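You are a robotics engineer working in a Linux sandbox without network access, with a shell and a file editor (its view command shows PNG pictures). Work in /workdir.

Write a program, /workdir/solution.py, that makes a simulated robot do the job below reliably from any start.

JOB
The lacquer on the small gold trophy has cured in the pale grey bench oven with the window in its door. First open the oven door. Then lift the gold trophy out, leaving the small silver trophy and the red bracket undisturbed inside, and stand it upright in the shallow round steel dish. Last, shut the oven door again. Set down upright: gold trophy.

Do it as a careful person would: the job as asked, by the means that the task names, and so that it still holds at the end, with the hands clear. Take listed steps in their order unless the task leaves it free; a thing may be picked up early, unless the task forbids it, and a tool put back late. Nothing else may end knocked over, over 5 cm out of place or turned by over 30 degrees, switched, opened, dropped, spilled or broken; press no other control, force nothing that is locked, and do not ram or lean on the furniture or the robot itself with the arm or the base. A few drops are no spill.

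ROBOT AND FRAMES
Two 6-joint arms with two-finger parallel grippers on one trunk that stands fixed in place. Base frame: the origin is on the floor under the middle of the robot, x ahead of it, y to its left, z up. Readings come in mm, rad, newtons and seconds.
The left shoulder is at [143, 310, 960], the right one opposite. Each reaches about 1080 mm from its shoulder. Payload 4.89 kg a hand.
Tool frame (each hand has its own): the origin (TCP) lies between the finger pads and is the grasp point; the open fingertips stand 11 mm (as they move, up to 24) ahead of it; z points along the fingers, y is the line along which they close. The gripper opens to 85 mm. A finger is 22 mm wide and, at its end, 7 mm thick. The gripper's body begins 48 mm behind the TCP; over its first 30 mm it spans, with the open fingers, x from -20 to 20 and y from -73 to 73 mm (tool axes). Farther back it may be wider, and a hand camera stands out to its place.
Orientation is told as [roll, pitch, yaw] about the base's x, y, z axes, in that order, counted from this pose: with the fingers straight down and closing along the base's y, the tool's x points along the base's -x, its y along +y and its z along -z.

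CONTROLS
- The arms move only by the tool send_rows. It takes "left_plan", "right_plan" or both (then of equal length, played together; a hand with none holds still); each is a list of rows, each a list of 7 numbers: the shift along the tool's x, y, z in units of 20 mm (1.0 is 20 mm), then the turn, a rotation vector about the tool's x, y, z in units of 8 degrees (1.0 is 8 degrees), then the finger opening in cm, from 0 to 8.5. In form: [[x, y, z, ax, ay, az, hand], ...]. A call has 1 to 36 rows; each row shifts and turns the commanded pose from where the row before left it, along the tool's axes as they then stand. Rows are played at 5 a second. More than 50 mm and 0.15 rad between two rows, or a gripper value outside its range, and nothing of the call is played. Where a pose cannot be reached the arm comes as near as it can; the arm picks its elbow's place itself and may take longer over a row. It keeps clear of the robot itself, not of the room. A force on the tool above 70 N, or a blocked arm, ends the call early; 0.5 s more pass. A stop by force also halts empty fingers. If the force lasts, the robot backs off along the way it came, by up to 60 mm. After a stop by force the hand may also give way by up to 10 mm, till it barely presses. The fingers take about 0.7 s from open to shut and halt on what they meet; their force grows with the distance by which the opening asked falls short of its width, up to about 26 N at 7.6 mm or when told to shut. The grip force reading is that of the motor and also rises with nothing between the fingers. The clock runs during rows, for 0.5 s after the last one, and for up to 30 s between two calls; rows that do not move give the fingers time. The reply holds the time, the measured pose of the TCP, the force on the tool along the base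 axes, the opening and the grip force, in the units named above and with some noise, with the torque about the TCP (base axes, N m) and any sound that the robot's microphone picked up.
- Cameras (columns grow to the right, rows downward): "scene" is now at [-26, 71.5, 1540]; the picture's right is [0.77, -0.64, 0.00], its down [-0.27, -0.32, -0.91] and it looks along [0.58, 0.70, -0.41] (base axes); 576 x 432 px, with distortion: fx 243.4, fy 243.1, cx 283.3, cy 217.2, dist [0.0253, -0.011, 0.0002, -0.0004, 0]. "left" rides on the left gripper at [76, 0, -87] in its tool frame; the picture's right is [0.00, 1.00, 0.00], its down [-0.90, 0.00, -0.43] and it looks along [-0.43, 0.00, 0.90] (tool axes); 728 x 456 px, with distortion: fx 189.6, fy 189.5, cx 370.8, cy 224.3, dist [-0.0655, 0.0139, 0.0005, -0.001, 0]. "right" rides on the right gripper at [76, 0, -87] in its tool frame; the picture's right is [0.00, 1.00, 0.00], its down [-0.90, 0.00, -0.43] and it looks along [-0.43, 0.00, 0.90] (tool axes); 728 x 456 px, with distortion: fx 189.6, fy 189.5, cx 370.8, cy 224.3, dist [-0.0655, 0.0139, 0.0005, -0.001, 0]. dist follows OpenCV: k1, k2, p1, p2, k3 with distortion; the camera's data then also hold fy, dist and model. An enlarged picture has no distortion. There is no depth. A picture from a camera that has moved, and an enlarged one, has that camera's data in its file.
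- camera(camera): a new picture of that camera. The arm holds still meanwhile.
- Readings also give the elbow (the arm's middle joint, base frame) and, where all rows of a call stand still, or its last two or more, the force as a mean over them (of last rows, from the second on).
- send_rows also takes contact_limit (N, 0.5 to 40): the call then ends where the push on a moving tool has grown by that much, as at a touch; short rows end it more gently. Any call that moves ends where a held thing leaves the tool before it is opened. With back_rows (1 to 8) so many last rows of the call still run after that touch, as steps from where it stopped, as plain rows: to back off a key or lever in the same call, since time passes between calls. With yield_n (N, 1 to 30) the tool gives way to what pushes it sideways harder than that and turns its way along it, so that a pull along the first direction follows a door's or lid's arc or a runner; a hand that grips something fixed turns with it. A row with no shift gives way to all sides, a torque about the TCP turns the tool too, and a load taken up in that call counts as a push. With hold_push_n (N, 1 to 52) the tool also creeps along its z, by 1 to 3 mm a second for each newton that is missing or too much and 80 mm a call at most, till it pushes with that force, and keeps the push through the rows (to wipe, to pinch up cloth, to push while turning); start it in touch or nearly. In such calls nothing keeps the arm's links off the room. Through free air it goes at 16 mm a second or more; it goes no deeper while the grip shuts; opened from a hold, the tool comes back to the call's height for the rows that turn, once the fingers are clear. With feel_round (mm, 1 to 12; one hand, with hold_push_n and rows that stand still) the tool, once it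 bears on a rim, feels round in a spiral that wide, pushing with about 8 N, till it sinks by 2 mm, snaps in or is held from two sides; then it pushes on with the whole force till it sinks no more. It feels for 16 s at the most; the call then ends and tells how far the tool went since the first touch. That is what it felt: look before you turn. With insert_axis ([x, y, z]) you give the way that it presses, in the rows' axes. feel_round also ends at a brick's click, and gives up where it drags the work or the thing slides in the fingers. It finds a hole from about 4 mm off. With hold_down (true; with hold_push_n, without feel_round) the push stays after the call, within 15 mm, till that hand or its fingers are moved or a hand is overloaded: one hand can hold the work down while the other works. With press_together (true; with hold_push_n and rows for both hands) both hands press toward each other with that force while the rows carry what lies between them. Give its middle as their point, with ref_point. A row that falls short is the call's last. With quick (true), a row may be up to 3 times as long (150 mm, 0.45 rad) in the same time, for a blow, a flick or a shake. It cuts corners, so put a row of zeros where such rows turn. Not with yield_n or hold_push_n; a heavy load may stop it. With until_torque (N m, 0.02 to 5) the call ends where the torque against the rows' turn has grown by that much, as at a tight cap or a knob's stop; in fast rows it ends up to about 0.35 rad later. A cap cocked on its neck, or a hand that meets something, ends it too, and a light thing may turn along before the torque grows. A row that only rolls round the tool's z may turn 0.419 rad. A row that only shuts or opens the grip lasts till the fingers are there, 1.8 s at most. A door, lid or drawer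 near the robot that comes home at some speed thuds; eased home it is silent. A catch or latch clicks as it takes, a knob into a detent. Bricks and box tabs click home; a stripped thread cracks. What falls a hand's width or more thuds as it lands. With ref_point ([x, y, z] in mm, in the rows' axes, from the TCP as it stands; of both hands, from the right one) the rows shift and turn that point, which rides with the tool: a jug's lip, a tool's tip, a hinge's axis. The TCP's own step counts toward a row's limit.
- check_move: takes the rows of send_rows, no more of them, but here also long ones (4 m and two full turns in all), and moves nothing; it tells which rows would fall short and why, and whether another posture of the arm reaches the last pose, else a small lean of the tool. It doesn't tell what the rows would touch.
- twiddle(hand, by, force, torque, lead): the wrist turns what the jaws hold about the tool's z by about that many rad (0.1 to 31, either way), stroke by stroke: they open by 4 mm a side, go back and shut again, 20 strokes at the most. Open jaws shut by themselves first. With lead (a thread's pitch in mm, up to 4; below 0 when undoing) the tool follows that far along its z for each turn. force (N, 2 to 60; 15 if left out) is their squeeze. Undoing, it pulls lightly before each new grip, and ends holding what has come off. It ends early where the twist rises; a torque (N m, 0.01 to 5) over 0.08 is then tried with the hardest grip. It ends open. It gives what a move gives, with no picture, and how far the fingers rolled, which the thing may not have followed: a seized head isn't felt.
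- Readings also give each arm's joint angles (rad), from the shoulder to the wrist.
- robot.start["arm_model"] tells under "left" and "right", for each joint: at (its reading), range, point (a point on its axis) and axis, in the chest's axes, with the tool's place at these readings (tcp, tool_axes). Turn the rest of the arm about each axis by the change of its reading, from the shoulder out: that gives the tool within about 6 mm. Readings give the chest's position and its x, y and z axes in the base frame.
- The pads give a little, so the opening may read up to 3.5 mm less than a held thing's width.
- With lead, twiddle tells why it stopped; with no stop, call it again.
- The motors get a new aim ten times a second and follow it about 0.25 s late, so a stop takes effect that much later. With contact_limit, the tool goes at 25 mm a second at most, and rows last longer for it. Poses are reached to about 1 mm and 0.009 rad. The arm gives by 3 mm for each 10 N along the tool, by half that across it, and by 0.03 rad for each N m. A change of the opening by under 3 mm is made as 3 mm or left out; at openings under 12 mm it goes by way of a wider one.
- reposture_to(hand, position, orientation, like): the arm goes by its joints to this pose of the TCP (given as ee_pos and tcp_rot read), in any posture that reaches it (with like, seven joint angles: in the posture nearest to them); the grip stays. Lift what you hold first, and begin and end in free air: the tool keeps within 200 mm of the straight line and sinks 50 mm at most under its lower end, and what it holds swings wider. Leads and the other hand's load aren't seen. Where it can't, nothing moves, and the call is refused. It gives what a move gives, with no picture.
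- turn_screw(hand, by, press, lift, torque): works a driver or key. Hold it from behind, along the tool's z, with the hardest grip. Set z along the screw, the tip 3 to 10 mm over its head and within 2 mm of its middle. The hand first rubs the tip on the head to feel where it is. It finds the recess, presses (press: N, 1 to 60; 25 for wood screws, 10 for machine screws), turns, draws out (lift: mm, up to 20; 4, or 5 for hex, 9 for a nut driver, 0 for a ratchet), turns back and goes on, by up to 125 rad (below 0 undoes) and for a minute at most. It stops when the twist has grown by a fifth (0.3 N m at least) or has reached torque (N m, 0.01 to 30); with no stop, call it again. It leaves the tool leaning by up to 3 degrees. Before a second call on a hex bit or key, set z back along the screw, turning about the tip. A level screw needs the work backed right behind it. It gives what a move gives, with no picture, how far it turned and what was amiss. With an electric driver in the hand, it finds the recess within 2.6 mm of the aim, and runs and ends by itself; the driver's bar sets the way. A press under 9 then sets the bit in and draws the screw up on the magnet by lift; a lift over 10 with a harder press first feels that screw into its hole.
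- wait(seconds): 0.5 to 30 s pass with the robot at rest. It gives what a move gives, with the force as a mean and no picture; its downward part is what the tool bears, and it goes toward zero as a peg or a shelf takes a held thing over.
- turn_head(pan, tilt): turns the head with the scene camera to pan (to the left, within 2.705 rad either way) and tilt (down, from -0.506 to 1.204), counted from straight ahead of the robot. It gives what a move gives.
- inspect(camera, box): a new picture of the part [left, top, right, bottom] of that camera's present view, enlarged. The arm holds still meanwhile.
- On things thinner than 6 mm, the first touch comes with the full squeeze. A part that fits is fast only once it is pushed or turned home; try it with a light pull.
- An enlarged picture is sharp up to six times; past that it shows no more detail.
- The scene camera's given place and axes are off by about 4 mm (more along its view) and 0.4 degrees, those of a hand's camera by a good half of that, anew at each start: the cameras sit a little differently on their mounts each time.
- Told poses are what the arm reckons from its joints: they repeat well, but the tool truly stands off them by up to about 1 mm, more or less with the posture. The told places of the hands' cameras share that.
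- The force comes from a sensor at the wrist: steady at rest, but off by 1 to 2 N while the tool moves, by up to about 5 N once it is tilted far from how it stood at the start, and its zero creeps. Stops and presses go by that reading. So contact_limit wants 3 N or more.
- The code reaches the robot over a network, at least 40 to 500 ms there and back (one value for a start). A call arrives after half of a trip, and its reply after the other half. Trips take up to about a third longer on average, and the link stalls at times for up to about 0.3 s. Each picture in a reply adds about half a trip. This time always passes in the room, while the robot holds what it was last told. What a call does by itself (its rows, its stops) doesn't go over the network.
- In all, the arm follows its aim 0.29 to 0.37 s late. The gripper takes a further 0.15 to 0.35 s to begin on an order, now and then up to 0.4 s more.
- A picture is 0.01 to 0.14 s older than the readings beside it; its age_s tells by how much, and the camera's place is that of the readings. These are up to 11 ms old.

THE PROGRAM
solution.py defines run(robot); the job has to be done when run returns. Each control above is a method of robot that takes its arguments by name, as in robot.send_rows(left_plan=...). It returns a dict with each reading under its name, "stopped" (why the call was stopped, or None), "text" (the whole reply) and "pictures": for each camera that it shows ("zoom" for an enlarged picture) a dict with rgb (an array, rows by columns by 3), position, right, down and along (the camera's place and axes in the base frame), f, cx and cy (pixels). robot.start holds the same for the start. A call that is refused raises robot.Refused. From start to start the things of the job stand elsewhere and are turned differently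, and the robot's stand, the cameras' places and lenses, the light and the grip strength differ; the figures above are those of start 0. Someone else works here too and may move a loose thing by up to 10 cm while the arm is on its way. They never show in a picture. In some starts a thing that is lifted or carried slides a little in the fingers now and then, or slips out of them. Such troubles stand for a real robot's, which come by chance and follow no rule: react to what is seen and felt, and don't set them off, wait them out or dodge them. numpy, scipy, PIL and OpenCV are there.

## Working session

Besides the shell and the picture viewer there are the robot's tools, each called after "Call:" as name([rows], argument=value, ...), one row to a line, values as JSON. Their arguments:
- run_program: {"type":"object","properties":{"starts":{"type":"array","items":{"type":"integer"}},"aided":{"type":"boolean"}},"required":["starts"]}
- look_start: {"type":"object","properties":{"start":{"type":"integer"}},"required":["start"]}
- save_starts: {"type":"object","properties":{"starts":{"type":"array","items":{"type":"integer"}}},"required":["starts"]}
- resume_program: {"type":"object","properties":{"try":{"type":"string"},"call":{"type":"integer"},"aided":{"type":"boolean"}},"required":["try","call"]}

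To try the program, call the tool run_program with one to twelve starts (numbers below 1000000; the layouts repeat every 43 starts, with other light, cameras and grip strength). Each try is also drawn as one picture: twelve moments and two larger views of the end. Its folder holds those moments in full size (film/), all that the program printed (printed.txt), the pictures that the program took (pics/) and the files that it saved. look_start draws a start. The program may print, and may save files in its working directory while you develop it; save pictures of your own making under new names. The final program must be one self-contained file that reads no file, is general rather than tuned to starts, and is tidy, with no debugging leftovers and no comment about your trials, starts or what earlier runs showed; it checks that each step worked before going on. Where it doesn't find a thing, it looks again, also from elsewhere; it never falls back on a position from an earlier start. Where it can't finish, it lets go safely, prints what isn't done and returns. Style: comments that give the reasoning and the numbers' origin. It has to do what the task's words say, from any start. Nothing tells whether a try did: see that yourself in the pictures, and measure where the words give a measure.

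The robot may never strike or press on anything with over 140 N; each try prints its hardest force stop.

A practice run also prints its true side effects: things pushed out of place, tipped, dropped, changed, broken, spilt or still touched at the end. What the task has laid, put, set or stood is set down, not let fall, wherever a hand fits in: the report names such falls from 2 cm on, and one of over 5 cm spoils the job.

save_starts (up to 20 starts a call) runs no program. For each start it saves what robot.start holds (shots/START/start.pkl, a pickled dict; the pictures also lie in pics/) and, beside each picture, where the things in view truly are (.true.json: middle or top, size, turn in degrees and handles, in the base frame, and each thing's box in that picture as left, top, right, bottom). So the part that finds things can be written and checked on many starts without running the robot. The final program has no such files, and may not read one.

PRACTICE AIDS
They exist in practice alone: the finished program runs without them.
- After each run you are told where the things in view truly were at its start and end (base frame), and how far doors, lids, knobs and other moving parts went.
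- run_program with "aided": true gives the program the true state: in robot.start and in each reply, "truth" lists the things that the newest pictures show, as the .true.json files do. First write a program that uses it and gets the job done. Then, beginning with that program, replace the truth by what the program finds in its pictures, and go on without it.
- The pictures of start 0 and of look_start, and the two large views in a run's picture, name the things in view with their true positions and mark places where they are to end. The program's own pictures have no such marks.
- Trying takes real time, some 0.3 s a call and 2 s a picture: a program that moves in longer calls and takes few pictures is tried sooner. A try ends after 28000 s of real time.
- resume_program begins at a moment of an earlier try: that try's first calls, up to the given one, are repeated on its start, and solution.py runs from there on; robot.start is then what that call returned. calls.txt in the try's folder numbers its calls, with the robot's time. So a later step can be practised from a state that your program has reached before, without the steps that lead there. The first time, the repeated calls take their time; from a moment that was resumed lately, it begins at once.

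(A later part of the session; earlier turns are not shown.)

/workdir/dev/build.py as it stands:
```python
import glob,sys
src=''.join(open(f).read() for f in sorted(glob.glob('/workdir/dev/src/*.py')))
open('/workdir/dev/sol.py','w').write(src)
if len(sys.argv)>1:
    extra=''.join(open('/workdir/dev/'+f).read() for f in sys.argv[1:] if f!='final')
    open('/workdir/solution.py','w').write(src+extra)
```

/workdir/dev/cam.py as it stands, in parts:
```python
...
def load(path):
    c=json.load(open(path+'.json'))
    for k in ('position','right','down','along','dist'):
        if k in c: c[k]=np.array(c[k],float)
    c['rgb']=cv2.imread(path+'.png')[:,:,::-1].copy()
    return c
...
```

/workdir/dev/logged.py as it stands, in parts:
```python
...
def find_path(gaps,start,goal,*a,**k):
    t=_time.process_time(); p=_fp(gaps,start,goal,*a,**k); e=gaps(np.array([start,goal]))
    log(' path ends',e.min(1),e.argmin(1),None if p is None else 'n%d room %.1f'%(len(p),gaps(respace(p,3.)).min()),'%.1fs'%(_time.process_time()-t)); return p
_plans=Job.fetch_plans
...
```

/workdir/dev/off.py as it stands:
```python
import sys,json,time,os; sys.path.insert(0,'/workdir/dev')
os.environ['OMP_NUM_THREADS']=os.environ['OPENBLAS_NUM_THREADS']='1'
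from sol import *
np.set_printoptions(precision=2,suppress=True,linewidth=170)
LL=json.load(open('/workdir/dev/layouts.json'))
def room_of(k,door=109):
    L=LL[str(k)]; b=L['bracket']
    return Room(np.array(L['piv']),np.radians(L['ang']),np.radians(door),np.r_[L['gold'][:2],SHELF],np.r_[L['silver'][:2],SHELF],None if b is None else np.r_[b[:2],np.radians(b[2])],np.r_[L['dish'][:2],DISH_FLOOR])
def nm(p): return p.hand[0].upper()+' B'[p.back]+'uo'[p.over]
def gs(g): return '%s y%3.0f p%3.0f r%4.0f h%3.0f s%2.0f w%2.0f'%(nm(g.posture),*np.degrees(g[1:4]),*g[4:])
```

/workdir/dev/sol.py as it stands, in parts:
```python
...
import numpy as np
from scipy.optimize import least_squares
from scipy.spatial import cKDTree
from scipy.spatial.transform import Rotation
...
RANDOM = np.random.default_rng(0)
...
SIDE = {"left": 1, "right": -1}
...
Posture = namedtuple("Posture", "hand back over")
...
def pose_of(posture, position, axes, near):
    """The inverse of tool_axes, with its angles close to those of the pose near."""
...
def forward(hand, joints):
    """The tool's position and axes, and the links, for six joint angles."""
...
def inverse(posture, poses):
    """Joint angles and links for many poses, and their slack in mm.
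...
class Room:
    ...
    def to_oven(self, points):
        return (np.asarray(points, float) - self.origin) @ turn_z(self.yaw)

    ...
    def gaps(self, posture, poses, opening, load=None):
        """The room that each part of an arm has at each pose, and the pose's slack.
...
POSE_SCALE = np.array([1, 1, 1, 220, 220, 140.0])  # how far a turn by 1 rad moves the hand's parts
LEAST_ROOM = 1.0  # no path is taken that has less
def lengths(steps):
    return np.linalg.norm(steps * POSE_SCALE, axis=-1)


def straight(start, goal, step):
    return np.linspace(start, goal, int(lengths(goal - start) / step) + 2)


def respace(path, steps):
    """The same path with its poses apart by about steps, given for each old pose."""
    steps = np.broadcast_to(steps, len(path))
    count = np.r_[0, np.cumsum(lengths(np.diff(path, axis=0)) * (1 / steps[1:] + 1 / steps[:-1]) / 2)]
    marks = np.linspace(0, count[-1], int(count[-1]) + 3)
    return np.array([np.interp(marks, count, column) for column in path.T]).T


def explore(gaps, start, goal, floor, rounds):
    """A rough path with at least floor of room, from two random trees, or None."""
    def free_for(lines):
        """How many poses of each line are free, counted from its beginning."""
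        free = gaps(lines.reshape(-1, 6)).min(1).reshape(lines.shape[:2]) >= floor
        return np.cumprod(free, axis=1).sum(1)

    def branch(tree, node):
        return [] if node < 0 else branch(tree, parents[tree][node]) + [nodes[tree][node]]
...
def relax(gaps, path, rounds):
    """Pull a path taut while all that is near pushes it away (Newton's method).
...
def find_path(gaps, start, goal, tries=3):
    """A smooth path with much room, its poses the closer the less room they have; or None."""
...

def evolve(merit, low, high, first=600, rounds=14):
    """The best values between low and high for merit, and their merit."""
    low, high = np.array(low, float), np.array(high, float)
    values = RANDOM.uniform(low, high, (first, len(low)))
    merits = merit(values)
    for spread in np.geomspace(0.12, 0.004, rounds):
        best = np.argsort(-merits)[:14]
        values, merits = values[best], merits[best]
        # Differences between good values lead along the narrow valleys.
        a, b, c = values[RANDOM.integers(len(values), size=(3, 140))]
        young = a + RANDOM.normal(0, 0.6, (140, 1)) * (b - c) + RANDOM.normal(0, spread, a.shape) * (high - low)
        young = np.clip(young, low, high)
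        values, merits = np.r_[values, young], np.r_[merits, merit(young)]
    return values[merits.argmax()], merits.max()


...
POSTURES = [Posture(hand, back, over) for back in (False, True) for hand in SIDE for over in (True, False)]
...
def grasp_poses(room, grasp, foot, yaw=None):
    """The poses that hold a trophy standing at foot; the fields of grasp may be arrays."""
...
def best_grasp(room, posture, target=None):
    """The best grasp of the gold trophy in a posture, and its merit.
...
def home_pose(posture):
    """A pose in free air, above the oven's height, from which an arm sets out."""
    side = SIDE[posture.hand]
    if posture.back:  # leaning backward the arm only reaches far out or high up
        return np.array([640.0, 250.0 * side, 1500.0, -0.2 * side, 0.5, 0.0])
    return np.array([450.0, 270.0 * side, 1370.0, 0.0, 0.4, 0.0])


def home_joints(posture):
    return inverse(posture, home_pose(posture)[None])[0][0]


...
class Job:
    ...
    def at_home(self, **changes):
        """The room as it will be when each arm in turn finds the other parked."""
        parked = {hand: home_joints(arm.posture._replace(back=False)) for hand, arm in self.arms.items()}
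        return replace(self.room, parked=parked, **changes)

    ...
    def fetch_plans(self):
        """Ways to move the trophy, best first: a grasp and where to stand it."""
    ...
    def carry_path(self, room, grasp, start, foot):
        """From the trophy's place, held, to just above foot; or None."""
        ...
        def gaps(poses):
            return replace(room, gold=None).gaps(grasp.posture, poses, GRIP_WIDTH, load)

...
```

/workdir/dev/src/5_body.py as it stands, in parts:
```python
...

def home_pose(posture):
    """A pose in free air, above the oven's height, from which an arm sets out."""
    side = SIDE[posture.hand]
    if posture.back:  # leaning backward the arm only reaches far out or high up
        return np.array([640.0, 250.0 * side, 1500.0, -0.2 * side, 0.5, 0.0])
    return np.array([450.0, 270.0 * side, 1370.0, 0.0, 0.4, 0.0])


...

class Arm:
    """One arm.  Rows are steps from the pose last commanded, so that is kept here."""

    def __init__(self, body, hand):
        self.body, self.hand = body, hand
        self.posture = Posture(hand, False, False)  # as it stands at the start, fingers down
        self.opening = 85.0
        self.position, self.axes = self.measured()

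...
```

View /workdir/runs/025_start1/film.png

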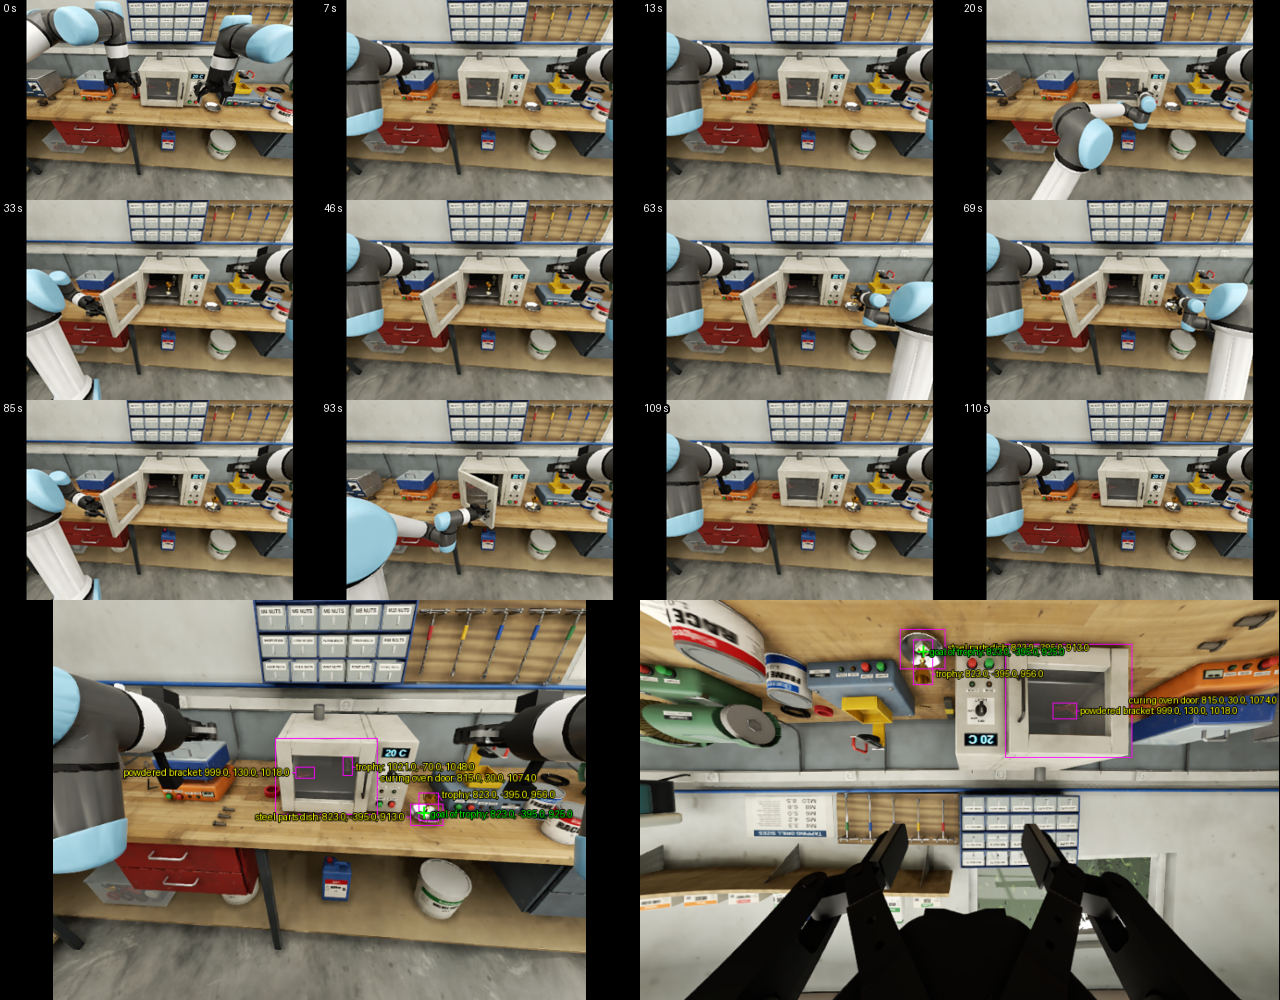

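```bash
cd /workdir && cat runs/025_start22/printed.txt; cat runs/025_start22/calls.txt; ls -la --time-style=full-iso runs/025_start22 runs/025_start22/pics runs/025_start1
```

```text
1 3.7 s send_rows
2 7.6 s send_rows
3 7.8 s camera
4 8.0 s camera
5 8.2 s camera
6 11.8 s send_rows
7 19.8 s send_rows
8 21.7 s send_rows
9 27.1 s send_rows
10 32.4 s send_rows
11 34.5 s send_rows
runs/025_start1:
total 1652
drwxr-xr-x  4 agent agent    4096 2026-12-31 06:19:57.098814505 +0000 .
drwxr-xr-x 29 agent agent    4096 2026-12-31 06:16:12.522803769 +0000 ..
-rw-r--r--  1 agent agent     539 1970-01-01 00:00:00.000000000 +0000 calls.txt
drwxr-xr-x  2 agent agent    4096 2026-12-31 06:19:57.086814504 +0000 film
-rw-r--r--  1 agent agent 1617054 1970-01-01 00:00:00.000000000 +0000 film.png
-rw-r--r--  1 agent agent    2588 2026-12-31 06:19:32.404778789 +0000 log.txt
drwxr-xr-x  2 agent agent    4096 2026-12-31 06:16:27.697562414 +0000 pics
-rw-r--r--  1 agent agent       0 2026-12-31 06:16:11.921605556 +0000 printed.txt
-rw-r--r--  1 agent agent   46971 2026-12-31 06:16:11.625992936 +0000 solution.py

runs/025_start22:
total 1412
drwxr-xr-x  4 agent agent    4096 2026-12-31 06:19:03.110811924 +0000 .
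drwxr-xr-x 29 agent agent    4096 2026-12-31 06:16:12.522803769 +0000 ..
-rw-r--r--  1 agent agent     197 1970-01-01 00:00:00.000000000 +0000 calls.txt
drwxr-xr-x  2 agent agent    4096 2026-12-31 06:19:03.094811923 +0000 film
-rw-r--r--  1 agent agent 1368726 1970-01-01 00:00:00.000000000 +0000 film.png
-rw-r--r--  1 agent agent     979 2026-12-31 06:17:39.610807932 +0000 log.txt
drwxr-xr-x  2 agent agent    4096 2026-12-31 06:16:27.801140958 +0000 pics
-rw-r--r--  1 agent agent       0 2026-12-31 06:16:12.820550596 +0000 printed.txt
-rw-r--r--  1 agent agent   46971 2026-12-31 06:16:12.529101591 +0000 solution.py

runs/025_start22/pics:
total 2816
drwxr-xr-x 2 agent agent   4096 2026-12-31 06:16:27.801140958 +0000 .
drwxr-xr-x 4 agent agent   4096 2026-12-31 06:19:03.110811924 +0000 ..
-rw-r--r-- 1 agent agent    273 1970-01-01 00:00:00.000000000 +0000 000_left.json
-rw-r--r-- 1 agent agent 489859 1970-01-01 00:00:00.000000000 +0000 000_left.png
-rw-r--r-- 1 agent agent    267 1970-01-01 00:00:00.000000000 +0000 000_right.json
-rw-r--r-- 1 agent agent 518141 1970-01-01 00:00:00.000000000 +0000 000_right.png
-rw-r--r-- 1 agent agent    271 1970-01-01 00:00:00.000000000 +0000 000_scene.json
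-rw-r--r-- 1 agent agent 408902 1970-01-01 00:00:00.000000000 +0000 000_scene.png
-rw-r--r-- 1 agent agent    269 1970-01-01 00:00:00.000000000 +0000 004_scene.json
-rw-r--r-- 1 agent agent 405858 1970-01-01 00:00:00.000000000 +0000 004_scene.png
-rw-r--r-- 1 agent agent    270 1970-01-01 00:00:00.000000000 +0000 005_left.json
-rw-r--r-- 1 agent agent 487614 1970-01-01 00:00:00.000000000 +0000 005_left.png
-rw-r--r-- 1 agent agent    272 1970-01-01 00:00:00.000000000 +0000 006_right.json
-rw-r--r-- 1 agent agent 525945 1970-01-01 00:00:00.000000000 +0000 006_right.png
```

```bash
cd /workdir/dev && cat > t5.py <<'E'
from off import *
import sol,resource
k=int(sys.argv[1])
class A: pass
job=Job.__new__(Job); job.room=room_of(k)
job.arms={}
for h in SIDE:
    a=A(); a.posture=Posture(h,False,False); job.arms[h]=a
room=job.at_home(); t0=time.time()
for grasp,foot,direct in job.fetch_plans():
    print('%.0fs'%(time.time()-t0),gs(grasp),foot,direct,resource.getrusage(0).ru_maxrss//1000,'MB',flush=True)
    pose=grasp_poses(room,grasp,room.gold)
    way_in=find_path(lambda p: room.gaps(grasp.posture,p,grasp.opening),home_pose(grasp.posture),pose)
    print('%.0fs'%(time.time()-t0),'in',None if way_in is None else len(way_in),flush=True)
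    if way_in is None: continue
    out=job.carry_path(room,grasp,pose,foot)
    print('%.0fs'%(time.time()-t0),'out',None if out is None else len(out),flush=True)
    if out is not None: break
E
timeout 300 python3 t5.py 22
```

```text
7s RBu y 12 p 16 r  -2 h 87 s 3 w72 [  62. -260.   96.] False 114 MB
16s in None
18s RBo y 19 p-12 r  -1 h100 s15 w70 [ 180. -220.   96.] False 116 MBbash:  3726 Killed                     timeout 300 python3 t5.py 22
```

```bash
cd /workdir/dev && (ulimit -v 1500000; timeout 300 python3 t5.py 22 2>&1 | tail -20)
```

```text
7s RBu y 12 p 16 r  -2 h 87 s 3 w72 [  62. -260.   96.] False 114 MB
15s in None
16s RBo y 19 p-12 r  -1 h100 s15 w70 [ 180. -220.   96.] False 116 MB
Traceback (most recent call last):
  File "/workdir/dev/t5.py", line 13, in <module>
    way_in=find_path(lambda p: room.gaps(grasp.posture,p,grasp.opening),home_pose(grasp.posture),pose)
  File "/workdir/dev/sol.py", line 459, in find_path
    path = relax(gaps, rough, rounds=30)
  File "/workdir/dev/sol.py", line 439, in relax
    hessian = np.kron(chain, np.eye(6)).reshape(count, 6, count, 6)
              ~~~~~~~^^^^^^^^^^^^^^^^^^
numpy._core._exceptions._ArrayMemoryError: Unable to allocate 610. MiB for an array with shape (1490, 6, 1490, 6) and data type float64
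```

```bash
cd /workdir/dev && cat t2.py; python3 - <<'E'
import json
L=json.load(open('layouts.json'))
for k,v in L.items(): print(k,[round(x) for x in v['piv'][:2]],round(v['ang']),'g',[round(x) for x in v['gold'][:2]],'s',[round(x) for x in v['silver'][:2]],'b',v['bracket'] and [round(x) for x in v['bracket']],'d',[round(x) for x in v['dish'][:2]])
E
```

```text
from off import *
for P in POSTURES:
    x=np.array([[900,0,1300,.1,.2,.3]]); q,l,s=inverse(P,x); p,R,l2=forward(P.hand,q[0])
    print(nm(P),q[0],np.abs(p-x[0,:3]).max().round(3),np.abs(R-tool_axes(P,x)[0]).max().round(3),np.abs(l.wrist1-l2.wrist1).max().round(3),l.neck[0,2].round(2),pose_of(P,p,R,x[0])[3:])
print(HAND_TABLE.shape,HAND_TABLE[54][[0,3,32,35,44,47,50,53,64,66]])
for k in range(33):
    room=room_of(k); t=time.time(); o=[]
    for tg in (room.dish,None):
        g,w=max((best_grasp(room,P,tg) for P in POSTURES if tg is None or not P.back),key=lambda p:p[1])
        o.append('%s c%5.1f m%6.1f'%(gs(g),room.clearance(g.posture,grasp_poses(room,g,room.gold)[None],g.opening)[0],w))
    print('%2d'%k,' | '.join(o),'%.0fs'%(time.time()-t),flush=True)
0 [419, 716] 45 g [141, -168] s [204, -232] b [187, -74, -1] d [-71, -480]
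1 [803, 210] 0 g [81, -230] s [218, -280] b [196, -80, -60] d [20, -605]
2 [753, 260] 0 g [237, -63] s [110, -255] b [98, -85, 160] d [-72, -475]
3 [853, 260] 0 g [74, -86] s [69, -165] b [169, -275, -152] d [-96, -652]
4 [803, 210] 0 g [180, -93] s [64, -129] b [238, -211, 126] d [-75, -495]
5 [853, 260] 0 g [88, -93] s [168, -239] b [84, -225, -8] d [109, -625]
6 [853, 260] 0 g [184, -81] s [176, -203] b [257, -242, 55] d [0, -638]
7 [753, 160] 0 g [66, -210] s [203, -97] b [112, -97, -174] d [-42, -419]
8 [753, 210] 0 g [76, -53] s [81, -141] b [185, -172, 131] d [15, -675]
9 [853, 260] 0 g [136, -102] s [255, -181] b [103, -191, 152] d [-49, -588]
10 [753, 210] 0 g [230, -295] s [133, -259] b [153, -151, 37] d [-100, -482]
11 [853, 160] 0 g [107, -142] s [183, -262] b [242, -173, -3] d [-25, -709]
12 [703, 210] 0 g [79, -64] s [171, -291] b [123, -155, -11] d [106, -587]
13 [853, 460] 0 g [167, -237] s [83, -161] b [222, -86, 110] d [-100, -577]
14 [753, 260] 0 g [204, -138] s [144, -290] b [122, -152, 76] d [78, -586]
15 [753, 160] 0 g [253, -71] s [103, -245] b [222, -281, 135] d [-38, -495]
16 [803, 160] 0 g [68, -53] s [140, -245] b [228, -138, -4] d [-97, -543]
17 [753, 360] 0 g [139, -182] s [240, -255] b [194, -108, -7] d [-32, -699]
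18 [803, 110] 0 g [119, -302] s [81, -121] b [186, -182, -93] d [-86, -465]
19 [803, 160] 0 g [224, -252] s [111, -172] b [96, -76, 50] d [-40, -751]
20 [803, 210] 0 g [254, -158] s [235, -277] b [136, -97, -75] d [-101, -444]
21 [853, 260] 0 g [235, -255] s [110, -193] b [85, -72, 94] d [-102, -390]
22 [803, 160] 0 g [243, -156] s [175, -288] b [146, -135, 160] d [-63, -453]
23 [753, 210] 0 g [221, -154] s [161, -243] b None d [90, -648]
24 [803, 210] 0 g [229, -216] s [234, -291] b [123, -266, 89] d [-4, -589]
25 [803, 210] 0 g [207, -244] s [111, -228] b [118, -137, 158] d [-90, -410]
26 [1070, 76] -45 g [162, -59] s [178, -294] b [226, -207, 55] d [96, -593]
27 [803, 160] 0 g [68, -81] s [216, -234] b [127, -244, -67] d [-78, -723]
28 [753, 160] 0 g [229, -124] s [135, -144] b [212, -219, 179] d [-111, -414]
29 [803, 210] 0 g [188, -96] s [171, -255] b [89, -107, 175] d [-73, -620]
30 [803, 260] 0 g [211, -232] s [92, -203] b [249, -92, 113] d [-93, -605]
31 [803, 260] 0 g [80, -98] s [209, -244] b [206, -89, -70] d [-10, -738]
32 [753, 210] 0 g [86, -81] s [78, -155] b [141, -217, -7] d [-50, -678]
```

```bash
cd /workdir/dev && cat > t6.py <<'E'
from off import *
# table: best grasp per posture, with the limiting parts
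def names():
    n=['f']*36+['m']*12+['cam']*8+['ring']*8+['fl']*3+['w3']*3+['w3e']*8
    n+=['sh']*3+['up']*5+['upE']*3+['elb']*3+['fore']*4+['w1']*3+['w12']*2+['w2']*3+['w2e']*8
    return n
N=names()
def why(g):
    o=np.argsort(g)[:4]; n=len(g)
    def f(i):
        if i<len(N): return N[i]
        if i>=n-9: return ['reach','rad','q0','q1','q2','q3','q4','q5','sing'][i-(n-9)]
        return 'self'
    return ' '.join('%s%.0f'%(f(i),g[i]) for i in o)
if __name__=='__main__':
  for k in map(int,sys.argv[1:]):
    room=room_of(k); print('==',k,room.gold,room.silver,room.bracket)
    for P in POSTURES:
        g,w=max((best_grasp(room,P) for _ in range(3)),key=lambda p:p[1])
        G=room.gaps(P,grasp_poses(room,g,room.gold)[None],g.opening)[0]
        if G.min()>-12: print('  ',gs(g),'c%5.1f m%6.1f'%(G.min(),w),why(G),flush=True)
E
(python3 t6.py 2 4 6 10 15 19 > /tmp/a.txt &  python3 t6.py 20 21 22 24 26 > /tmp/b.txt; wait); cat /tmp/a.txt /tmp/b.txt
```

```text
== 2 [237. -63.  96.] [ 110. -255.   96.] [ 98.   -85.     2.79]
   L o y 42 p -8 r  -1 h 79 s20 w62 c -2.3 m -20.3 w3-2 w1-2 w3-2 reach-0
   L u y 55 p 24 r 179 h 52 s12 w73 c -6.3 m -22.1 w3e-6 w1-6 w3-6 w2-6
== 4 [180. -93.  96.] [  64. -129.   96.] [ 238.  -211.     2.2]
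   L o y 39 p-20 r  -1 h101 s 4 w83 c-11.9 m -27.0 w3-12 ring-12 w1-12 fl-11
   L u y 34 p 15 r   0 h103 s22 w74 c  1.1 m -13.8 w11 elb1 ring3 cam3
   R u y  6 p 21 r  14 h 97 s19 w62 c  3.4 m -11.0 cam3 reach3 f3 f4
   RBo y 47 p-15 r  -4 h 99 s 8 w44 c -4.6 m -20.0 m-5 f-4 reach-4 w3-3
   RBu y 47 p 12 r   2 h105 s10 w77 c  6.8 m  -4.2 m7 w37 w37 w2e8
== 6 [184. -81.  96.] [ 176. -203.   96.] [ 257.   -242.      0.96]
   L o y 34 p-18 r  -0 h106 s22 w78 c  1.7 m -12.5 w12 w32 w12 reach3
   L u y 35 p 17 r   0 h 65 s19 w64 c  4.8 m  -6.6 f5 w15 reach5 cam5
   LBo y 40 p-13 r  -2 h 92 s21 w52 c  2.3 m -10.3 upE2 f2 f2 f2
   LBu y 42 p 12 r  -2 h101 s20 w67 c  3.4 m  -8.6 upE3 reach3 f4 f4
== 10 [ 230. -295.   96.] [ 133. -259.   96.] [ 153.   -151.      0.65]
   L u y-13 p 11 r   1 h100 s15 w50 c-11.7 m -27.8 elb-12 f-12 f-12 ring-11
   RBu y-45 p 10 r  -3 h110 s11 w70 c  2.3 m  -9.5 cam2 f2 m2 ring3
== 15 [253. -71.  96.] [ 103. -245.   96.] [ 222.   -281.      2.36]
   R o y 14 p-11 r  -2 h 98 s19 w51 c -4.3 m -21.6 reach-4 f-4 w1-4 f-4
   R u y 16 p 19 r-178 h 59 s22 w59 c-11.2 m -30.3 w1-11 w1-11 f-6 f-5
   RBo y 23 p-13 r   1 h100 s18 w54 c  3.4 m  -7.6 f3 w33 f3 f4
   RBu y 22 p 22 r   0 h 60 s 9 w45 c  2.0 m  -7.8 f2 f2 f2 w32
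== 19 [ 224. -252.   96.] [ 111. -172.   96.] [ 96.   -76.     0.87]
   R u y-25 p 14 r  -7 h103 s19 w45 c -6.4 m -25.2 w1-6 reach-6 ring-6 cam-6
   RBo y -4 p -8 r  -0 h 82 s-4 w69 c 12.4 m  -2.1 f12 f12 f12 f13
   RBu y-15 p 14 r  -0 h107 s-4 w64 c  3.3 m  -6.5 fl3 w33 q13 ring6
== 20 [ 254. -158.   96.] [ 235. -277.   96.] [136.   -97.    -1.31]
   RBu y 22 p 20 r-178 h 46 s22 w80 c  5.8 m  -8.4 reach6 w26 q56 w2e7
== 21 [ 235. -255.   96.] [ 110. -193.   96.] [ 85.   -72.     1.64]
== 22 [ 243. -156.   96.] [ 175. -288.   96.] [ 146.   -135.      2.79]
   R u y -4 p 18 r-183 h 68 s22 w80 c -2.5 m -21.6 w1-2 reach-2 w10 cam2
   RBo y 19 p-12 r   1 h101 s15 w74 c 10.1 m  -3.5 reach10 w2e10 w310 m11
   RBu y 11 p 16 r  -2 h 84 s 3 w74 c 13.1 m  -2.1 cam13 q113 w313 w314
== 24 [ 229. -216.   96.] [ 234. -291.   96.] [ 123.   -266.      1.55]
   L o y  1 p-13 r   2 h102 s18 w64 c -8.3 m -25.4 reach-8 elb-8 m-8 fl-8
   L u y  7 p 19 r 179 h 64 s22 w60 c  3.2 m  -9.8 elb3 w13 cam3 cam4
   RBo y 18 p -4 r   0 h110 s17 w60 c  2.8 m  -9.5 f3 m3 m3 cam3
   RBu y -8 p 21 r   2 h 68 s 9 w67 c 11.7 m  -2.4 reach12 f12 f12 f12
== 26 [162. -59.  96.] [ 178. -294.   96.] [ 226.   -207.      0.96]
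```

```bash
cd /workdir/dev && cat > t7.py <<'E'
from off import *
from t6 import why
import sol
k=int(sys.argv[1]); room=room_of(k); room.parked={h:home_joints(Posture(h,False,False)) for h in SIDE}
for name in sys.argv[2:]:
    P=[p for p in POSTURES if nm(p).replace(' ','')==name][0]
    g,w=max((best_grasp(room,P) for _ in range(3)),key=lambda p:p[1])
    pose=grasp_poses(room,g,room.gold); gaps=lambda p: room.gaps(P,p,g.opening)
    print(k,gs(g),'c%.1f'%gaps(pose[None]).min(),flush=True)
    x=np.tile(pose,(500,1)); t=time.time(); gaps(x); print('500 poses %.3fs'%(time.time()-t))
    for floor in (4,0,-5,-10,-20):
        if floor>gaps(pose[None]).min()-1: continue
        t=time.time(); r=explore(gaps,home_pose(P),pose,floor,300)
        print('  floor',floor,None if r is None else len(r),'%.0fs'%(time.time()-t),flush=True)
        if r is not None:
            r=respace(r,15.)
            for i in range(5):
                r=relax(gaps,r,6); G=gaps(respace(r,3.)); j=G.min(1).argmin()
                print('     n',len(r),'room %.1f'%G.min(),why(G[j]),room.to_oven(respace(r,3.)[j,:3]),np.degrees(respace(r,3.)[j,3:]),flush=True)
                if len(r)>250: break
            break
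E
(ulimit -v 1400000; python3 t7.py 22 RBo RBu > /tmp/a.txt 2>&1 &  python3 t7.py 19 RBo RBu > /tmp/b.txt 2>&1; wait); cat /tmp/a.txt /tmp/b.txt
```

```text
22 RBo y 18 p-12 r   0 h102 s14 w79 c10.5
500 poses 0.013s
  floor 4 None 5s
  floor 0 None 5s
  floor -5 None 5s
  floor -10 None 5s
  floor -20 None 5s
22 RBu y 12 p 16 r  -2 h 88 s 3 w82 c12.9
500 poses 0.013s
  floor 4 None 14s
  floor 0 None 19s
  floor -5 38 2s
     n 258 room 4.7 q15 fl7 fl8 f11 [  82.41 -113.13  164.51] [ 3.57 49.81 -7.93]
19 RBo y -5 p -7 r  -1 h 80 s-4 w69 c12.5
500 poses 0.013s
  floor 4 None 4s
  floor 0 None 5s
  floor -5 None 5s
  floor -10 None 5s
  floor -20 None 5s
19 RBu y-15 p 14 r  -1 h105 s-4 w81 c2.9
500 poses 0.013s
  floor 0 52 10s
     n 169 room 2.9 fl3 q13 w33 ring6 [ 227.74 -253.01  200.35] [-15.08  14.47  -0.98]
     n 113 room 2.9 fl3 q13 w33 ring6 [ 227.74 -253.01  200.35] [-15.08  14.47  -0.98]
     n 146 room 2.9 fl3 q13 w33 ring6 [ 227.74 -253.01  200.35] [-15.08  14.47  -0.98]
     n 147 room 2.9 fl3 q13 w33 ring6 [ 227.74 -253.01  200.35] [-15.08  14.47  -0.98]
     n 117 room 2.9 fl3 q13 w33 ring6 [ 227.74 -253.01  200.35] [-15.08  14.47  -0.98]
```

```bash
cd /workdir/dev && cat > t8.py <<'E'
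from off import *
from t6 import why
room=room_of(22); room.parked={h:home_joints(Posture(h,False,False)) for h in SIDE}
for P in POSTURES:
    G=room.gaps(P,home_pose(P)[None],60)[0]
    print(nm(P),home_joints(P),why(G))
for P in POSTURES[6:]:
    g,w=max((best_grasp(room,P) for _ in range(3)),key=lambda p:p[1])
    pose=grasp_poses(room,g,room.gold); print(gs(g),inverse(P,pose[None])[0][0])
E
python3 t8.py
```

```text
L o [ 0.09 -0.3   1.36 -0.91 -1.66  0.04] q349 self67 self69 self80
L u [ 0.09 -0.62  2.02  2.57  1.66  0.04] self71 self76 rad81 self86
R o [ 0.09 -0.3   1.36 -0.91 -1.66  0.04] q349 self67 self69 self80
R u [ 0.09 -0.62  2.02  2.57  1.66  0.04] self71 self76 rad81 self86
LBo [-2.46 -0.52  0.    4.75  1.15  0.24] reach-73 q34 self65 self98
LBu [-2.46 -1.12  1.29  2.29 -1.15  0.24] upE-46 upE-15 elb29 elb32
RBo [-2.46 -0.52  0.    4.75  1.15  0.24] reach-73 q34 self65 self98
RBu [-2.46 -1.12  1.29  2.29 -1.15  0.24] self94 q0101 q1107 self121
RBo y 18 p-12 r   0 h102 s14 w79 [-2.55 -1.46  0.24  3.27  1.3  -0.06]
RBu y 12 p 16 r  -2 h 86 s 3 w76 [-2.52 -1.59  0.28  0.57 -1.18  0.09]
```

```bash
cd /workdir && python3 - <<'E'
p='dev/src/5_body.py'
s=open(p).read()
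a=s.index('def home_pose'); b=s.index('class Arm')
s=s[:a]+'''# For (back, over): joint angles in free air, above the oven and its door, from
# which an arm sets out.  Leaning forward, the hand looks down at the bench.
HOMES = {(False, False): (0.09, -0.62, 2.02, 2.57, 1.66, 0), (False, True): (0.09, -0.3, 1.36, -0.91, -1.66, 0),
         (True, False): (-2.6, -0.6, 0.5, 1.9, -1.2, 0), (True, True): (-2.6, -0.6, 0.5, 4.3, 1.2, 0)}


def home_joints(posture):
    return np.array(HOMES[posture.back, posture.over])


def home_pose(posture):
    return pose_of(posture, *forward(posture.hand, home_joints(posture))[:2], near=np.zeros(6))


'''+s[b:]
open(p,'w').write(s)
p='dev/src/3_plan.py'
s=open(p).read()
E
grep -n "def relax" -A48 dev/src/*.py | head -5; python3 dev/build.py; cd dev; python3 t8.py; python3 - <<'E'
from off import *
for P in POSTURES: print(nm(P),home_pose(P),inverse(P,home_pose(P)[None])[0][0])
E
```

```text
dev/src/3_plan.py:63:def relax(gaps, path, rounds):
dev/src/3_plan.py-64-    """Pull a path taut while all that is near pushes it away (Newton's method).
dev/src/3_plan.py-65-
dev/src/3_plan.py-66-    The push grows with the fourth power of nearness: in the open the path keeps
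dev/src/3_plan.py-67-    some 40 mm off, and in a narrow place it takes the middle.
L o [ 0.09 -0.3   1.36 -0.91 -1.66  0.  ] q348 self66 self68 rad78
L u [ 0.09 -0.62  2.02  2.57  1.66  0.  ] self70 self76 rad79 self86
R o [ 0.09 -0.3   1.36 -0.91 -1.66  0.  ] q348 self66 self68 rad78
R u [ 0.09 -0.62  2.02  2.57  1.66  0.  ] self70 self76 rad79 self86
LBo [-2.6 -0.6  0.5  4.3  1.2  0. ] reach50 q073 self80 q393
LBu [-2.6 -0.6  0.5  1.9 -1.2  0. ] reach50 q073 self92 upE117
RBo [-2.6 -0.6  0.5  4.3  1.2  0. ] reach50 q073 self80 q393
RBu [-2.6 -0.6  0.5  1.9 -1.2  0. ] reach50 q073 self92 self121
RBo y 18 p-12 r   0 h102 s14 w79 [-2.55 -1.46  0.24  3.27  1.3  -0.06]
RBu y 12 p 16 r  -2 h 86 s 3 w76 [-2.52 -1.59  0.28  0.57 -1.18  0.09]
L o [ 447.86  272.1  1371.83    0.01    0.4     0.04] [ 0.09 -0.3   1.36 -0.91 -1.66 -0.  ]
L u [ 448.58  272.03 1370.56    0.01    0.4     0.04] [ 0.09 -0.62  2.02  2.57  1.66  0.  ]
R o [ 447.86 -272.1  1371.83   -0.01    0.4    -0.04] [ 0.09 -0.3   1.36 -0.91 -1.66 -0.  ]
R u [ 448.58 -272.03 1370.56   -0.01    0.4    -0.04] [ 0.09 -0.62  2.02  2.57  1.66 -0.  ]
LBo [ 623.7   339.59 1674.97   -0.15   -0.29   -0.12] [-2.6 -0.6  0.5  4.3  1.2 -0. ]
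LBu [ 624.85  338.9  1697.88   -0.14    0.4     0.16] [-2.6 -0.6  0.5  1.9 -1.2 -0. ]
RBo [ 623.7  -339.59 1674.97    0.15   -0.29    0.12] [-2.6 -0.6  0.5  4.3  1.2 -0. ]
RBu [ 624.85 -338.9  1697.88    0.14    0.4    -0.16] [-2.6 -0.6  0.5  1.9 -1.2 -0. ]
```

```bash
cd /workdir && python3 - <<'E'
p='dev/src/3_plan.py'
s=open(p).read()
a=s.index('def explore'); b=s.index('def evolve')
s=s[:a]+'''def free_steps(gaps, lines, floor):
    """How many poses of each line have at least floor of room, counted from its beginning."""
    free = gaps(lines.reshape(-1, 6)).min(1).reshape(lines.shape[:2]) >= floor
    return np.cumprod(free, axis=1).sum(1)


def is_free(gaps, start, goal, floor):
    line = straight(start, goal, 8)
    return all(gaps(poses).min() >= floor for poses in (line[::6], line))  # a coarse test settles most


def explore(gaps, start, goal, floor, rounds):
    """A rough path with at least floor of room, from two random trees, or None."""
    def branch(tree, node):
        return [] if node < 0 else branch(tree, parents[tree][node]) + [nodes[tree][node]]

    nodes, parents, tried = [start[None], goal[None]], [[-1], [-1]], set()
    margin = np.array([250, 250, 200, 0.7, 0.5, 0.5])
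    low, high = np.minimum(start, goal) - margin, np.maximum(start, goal) + margin
    for turn in range(rounds):
        tree = turn % 2
        own, other = nodes[tree], nodes[1 - tree]
        index = cKDTree(own * POSE_SCALE)
        apart, nearest = index.query(other[-300:] * POSE_SCALE)
        pairs = np.c_[nearest, np.arange(len(other))[-300:]][np.argsort(apart), ::1 - 2 * tree]
        for a, b in [pair for pair in map(tuple, pairs) if pair not in tried][:3]:
            tried.add((a, b))
            if is_free(gaps, nodes[0][a], nodes[1][b], floor):
                return np.array(branch(0, a) + branch(1, b)[::-1])
        # Aims lie anywhere, or near the tree, where a narrow way is found sooner.
        near = own[RANDOM.integers(len(own), size=100)]
        aims = np.r_[RANDOM.uniform(low, high, (30, 6)), near + RANDOM.normal(0, 40, near.shape) / POSE_SCALE]
        roots = index.query(aims * POSE_SCALE)[1]
        steps = aims - own[roots]
        steps *= (RANDOM.uniform(2, 12, len(aims)) / lengths(steps))[:, None]
        lines = own[roots, None] + np.arange(1, 6)[:, None] * steps[:, None]
        reached = free_steps(gaps, lines, floor)
        grown = np.flatnonzero(reached)
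        nodes[tree] = np.r_[own, lines[grown, reached[grown] - 1]]
        parents[tree] += list(roots[grown])
    return None


def shorten(gaps, path, floor):
    """Leave out the corners that a straight line can skip."""
    kept = [0]
    while kept[-1] < len(path) - 1:
        ends = range(len(path) - 1, kept[-1] + 1, -1)
        kept.append(next((k for k in ends if is_free(gaps, path[kept[-1]], path[k], floor)), kept[-1] + 1))
    return path[kept]


def relax(gaps, path, rounds):
    """Pull a path taut while all that is near pushes it away (Newton's method).

    The push grows with the fourth power of nearness: in the open the path keeps
    some 40 mm off, and in a narrow place it takes the middle.
    """
    def nearness(gap):
        soft = np.sqrt((gap + 6) ** 2 + 16)
        distance = (gap + 6 + soft) / 2
        cost = 0.08 * (40 / distance) ** 4
        return cost, -4 * cost / soft, 20 * cost / soft ** 2

    def energy(path):
        return (lengths(np.diff(path, axis=0)) ** 2 / spans).sum() / 2 + shares @ nearness(gaps(path[1:-1]))[0].sum(1)

    path = respace(path, 10.0)
    for _ in range(rounds):
        path = respace(path, np.clip(gaps(path).min(1), 7, 30))
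        inner, count = path[1:-1], len(path) - 2
        steps = np.diff(path, axis=0) * POSE_SCALE
        spans = np.linalg.norm(steps, axis=1) + 1e-6
        shares = (spans[1:] + spans[:-1]) / 2
        nudges = np.r_[np.zeros((1, 6)), np.diag(0.5 / POSE_SCALE)]
        probed = gaps((inner + nudges[:, None]).reshape(-1, 6)).reshape(7, count, -1)
        slopes = np.clip((probed[1:] - probed[0]) / 0.5, -8, 8)  # a joint's angle may jump
        _, push, stiffness = (term * shares[:, None] for term in nearness(probed[0]))
        headings = steps / spans[:, None]
        gradient = np.einsum("inm,nm->ni", slopes, push) + headings[:-1] - headings[1:]
        blocks = np.einsum("inm,jnm,nm->nij", slopes, slopes, stiffness)
        along = headings[:-1] + headings[1:]  # poses must not slide along the path, past a narrow place
        blocks += along[:, :, None] * along[:, None] * (1 + 10 * np.einsum("nii->n", blocks))[:, None, None]
        pull = np.repeat(1 / spans, 6)
        hessian = (sparse.block_diag(blocks)
                   + sparse.diags([pull[6:] + pull[:-6] + 1e-4, -pull[6:-6], -pull[6:-6]], [0, 6, -6], (6 * count,) * 2))
        shift = -spsolve(hessian.tocsc(), gradient.ravel()).reshape(count, 6)
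        shift *= np.minimum(1, 30 / (np.linalg.norm(shift, axis=1, keepdims=True) + 1e-9))
        shift = np.pad(shift / POSE_SCALE, ((1, 1), (0, 0)))
        better = min((path + size * shift for size in (1.5, 0.6, 0.2, 0.05, 0)), key=energy)
        path, moved = better, lengths(better - path).max()
        if moved < 0.1:
            break
    return path


def find_path(gaps, start, goal):
    """A smooth path with much room, its poses the closer the less room they have; or None."""
    ends = gaps(np.array([start, goal])).min()
    best, best_room = None, min(LEAST_ROOM, ends - 1)
    # Searching among slightly shrunken obstacles widens the narrow ways; relax restores the room.
    for floor, rounds in ((8, 60), (0, 100), (-4, 200), (-8, 200)):
        floor = min(floor, ends - 4)
        rough = explore(gaps, start, goal, floor, rounds)
        if rough is None:
            continue
        path = relax(gaps, shorten(gaps, rough, floor), rounds=50)
        room = gaps(respace(path, 3.0)).min()
        if room > best_room:
            best, best_room = path, room
        if room > min(0.7 * ends, 8):
            break
    return None if best is None else respace(best, np.clip(1.2 * gaps(best).min(1), 5, 30))


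'''+s[b:]
open(p,'w').write(s)
p='dev/src/1_kin.py'
s=open(p).read()
s=s.replace("from scipy.optimize import least_squares\n","from scipy import sparse\nfrom scipy.optimize import least_squares\nfrom scipy.sparse.linalg import spsolve\n")
open(p,'w').write(s)
E
python3 dev/build.py; cd dev; cat > t7.py <<'E'
from off import *
from t6 import why
import sol
for spec in sys.argv[1:]:
    k,name=spec.split(':'); k=int(k); room=room_of(k); room.parked={h:home_joints(Posture(h,False,False)) for h in SIDE}
    P=[p for p in POSTURES if nm(p).replace(' ','')==name][0]
    g,w=max((best_grasp(room,P) for _ in range(3)),key=lambda p:p[1])
    pose=grasp_poses(room,g,room.gold); gaps=lambda p: room.gaps(P,p,g.opening)
    print(k,gs(g),'c%.1f'%gaps(pose[None]).min(),flush=True)
    for floor in (0,-4,-8):
        t=time.time(); r=explore(gaps,home_pose(P),pose,floor,200)
        if r is None: print('  floor',floor,None,'%.0fs'%(time.time()-t),flush=True); continue
        t1=time.time(); r=shorten(gaps,r,floor); t2=time.time()
        r=relax(gaps,r,50); f=respace(r,3.); G=gaps(f); j=G.min(1).argmin()
        print('  floor',floor,'%.0f+%.0f+%.0fs'%(t1-t,t2-t1,time.time()-t2),'len',3*len(f),'room %.1f'%G.min(),why(G[j]),room.to_oven(f[j,:3]).round(),np.degrees(f[j,3:]).round(),flush=True)
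E
(ulimit -v 1400000; python3 t7.py 22:RBo 22:RBu 4:RBu 4:Ru 6:Lu 10:RBu 24:RBu > /tmp/a.txt 2>&1 &  python3 t7.py 19:RBo 19:RBu 15:RBo 15:RBu 20:RBu 24:Lu  > /tmp/b.txt 2>&1; wait); cat /tmp/a.txt /tmp/b.txt
```

```text
22 RBo y 18 p-12 r   0 h102 s14 w79 c10.5
  floor 0 0+0+1s len 1065 room 10.5 reach10 w311 w2e11 m11 [ 230. -160.  195.] [ 18. -12.   0.]
  floor -4 0+0+1s len 1065 room 10.5 reach10 w311 w2e11 m11 [ 230. -160.  195.] [ 18. -12.   0.]
  floor -8 1+0+1s len 1062 room 10.5 reach10 w311 w2e11 m11 [ 230. -160.  195.] [ 18. -12.   0.]
22 RBu y 12 p 16 r  -1 h 86 s 3 w82 c12.7
  floor 0 None 5s
  floor -4 4+0+2s len 1353 room 8.5 q19 w110 w311 cam14 [ 193. -145.  168.] [ -9.  24. -17.]
  floor -8 3+0+2s len 1335 room 8.5 q19 w110 w311 w314 [ 193. -144.  167.] [ -9.  24. -17.]
4 RBu y 47 p 12 r   1 h106 s10 w85 c6.7
  floor 0 None 5s
  floor -4 None 5s
Traceback (most recent call last):
  File "/workdir/dev/t7.py", line 14, in <module>
    r=relax(gaps,r,50); f=respace(r,3.); G=gaps(f); j=G.min(1).argmin()
  File "/workdir/dev/sol.py", line 445, in relax
    probed = gaps((inner + nudges[:, None]).reshape(-1, 6)).reshape(7, count, -1)
             ~~~~^^^^^^^^^^^^^^^^^^^^^^^^^^^^^^^^^^^^^^^^^^
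  File "/workdir/dev/t7.py", line 8, in <lambda>
    pose=grasp_poses(room,g,room.gold); gaps=lambda p: room.gaps(P,p,g.opening)
                                                       ~~~~~~~~~^^^^^^^^^^^^^^^
  File "/workdir/dev/sol.py", line 323, in gaps
    to_room = self.distance(centres) - radii
              ~~~~~~~~~~~~~^^^^^^^^^
  File "/workdir/dev/sol.py", line 300, in distance
    found += [trophy_distance(points, foot) for foot in (self.gold, self.silver) if foot is not None]
              ~~~~~~~~~~~~~~~^^^^^^^^^^^^^^
  File "/workdir/dev/sol.py", line 272, in trophy_distance
    return corner_distance(np.hypot(x, y) - radius, np.maximum(-z, z - TROPHY_HEIGHT))
  File "/workdir/dev/sol.py", line 249, in corner_distance
    return np.sqrt(outside) + np.minimum(np.maximum.reduce(gaps), 0)
                                         ~~~~~~~~~~~~~~~~~^^^^^^
numpy._core._exceptions._ArrayMemoryError: Unable to allocate 16.1 MiB for an array with shape (37737, 112) and data type float32
19 RBo y -5 p -7 r  -1 h 80 s-4 w69 c12.5
  floor 0 1+0+2s len 1560 room 9.6 f10 f10 f11 f11 [ 226. -252.  188.] [ -5.  -9. -10.]
  floor -4 0+0+2s len 1284 room 5.2 f5 f6 f7 f9 [ 209. -255.  155.] [  1.   3. -28.]
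  floor -8 1+0+2s len 1482 room 9.8 f10 f10 f11 f11 [ 226. -252.  190.] [ -4.  -9. -10.]
19 RBu y-15 p 13 r   0 h109 s-4 w84 c3.6
  floor 0 None 5s
  floor -4 4+0+4s len 3240 room 0.4 q10 ring8 m8 m9 [ 179. -259.  229.] [-26.   5.  -9.]
  floor -8 2+0+3s len 1449 room 3.6 fl4 q14 w34 ring6 [ 228. -253.  204.] [-15.  13.   0.]
15 RBo y 23 p-13 r  -3 h100 s18 w54 c3.2
  floor 0 1+0+2s len 1356 room 3.1 f3 f4 f4 f4 [234. -79. 193.] [ 22. -13.  -1.]
  floor -4 1+0+2s len 1563 room 3.2 f3 w2e3 f3 f3 [237. -78. 192.] [ 23. -13.  -3.]
  floor -8 1+0+2s len 1521 room 3.2 f3 w2e3 f3 f3 [237. -78. 192.] [ 23. -13.  -3.]
15 RBu y 23 p 21 r   1 h 64 s 9 w47 c1.9
  floor 0 None 5s
  floor -4 None 5s
  floor -8 None 5s
20 RBu y 23 p 20 r-177 h 45 s22 w66 c5.7
  floor 0 None 4s
  floor -4 4+0+1s len 1326 room 5.7 reach6 w26 w2e6 w2e7 [ 235. -166.  149.] [  23.   20. -177.]
  floor -8 4+0+2s len 1320 room 5.7 reach6 w26 w2e6 w2e7 [ 235. -166.  149.] [  23.   20. -177.]
24 L u y  8 p 20 r 181 h 61 s22 w83 c3.3
  floor 0 0+0+2s len 1161 room 3.3 reach3 elb3 w14 f4 [ 209. -219.  165.] [  8.  20. 181.]
  floor -4 0+0+1s len 1176 room 3.3 reach3 elb3 w14 f4 [ 209. -219.  165.] [  8.  20. 181.]
  floor -8 0+0+1s len 1131 room 3.3 reach3 elb3 w14 f4 [ 209. -219.  165.] [  8.  20. 181.]
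```

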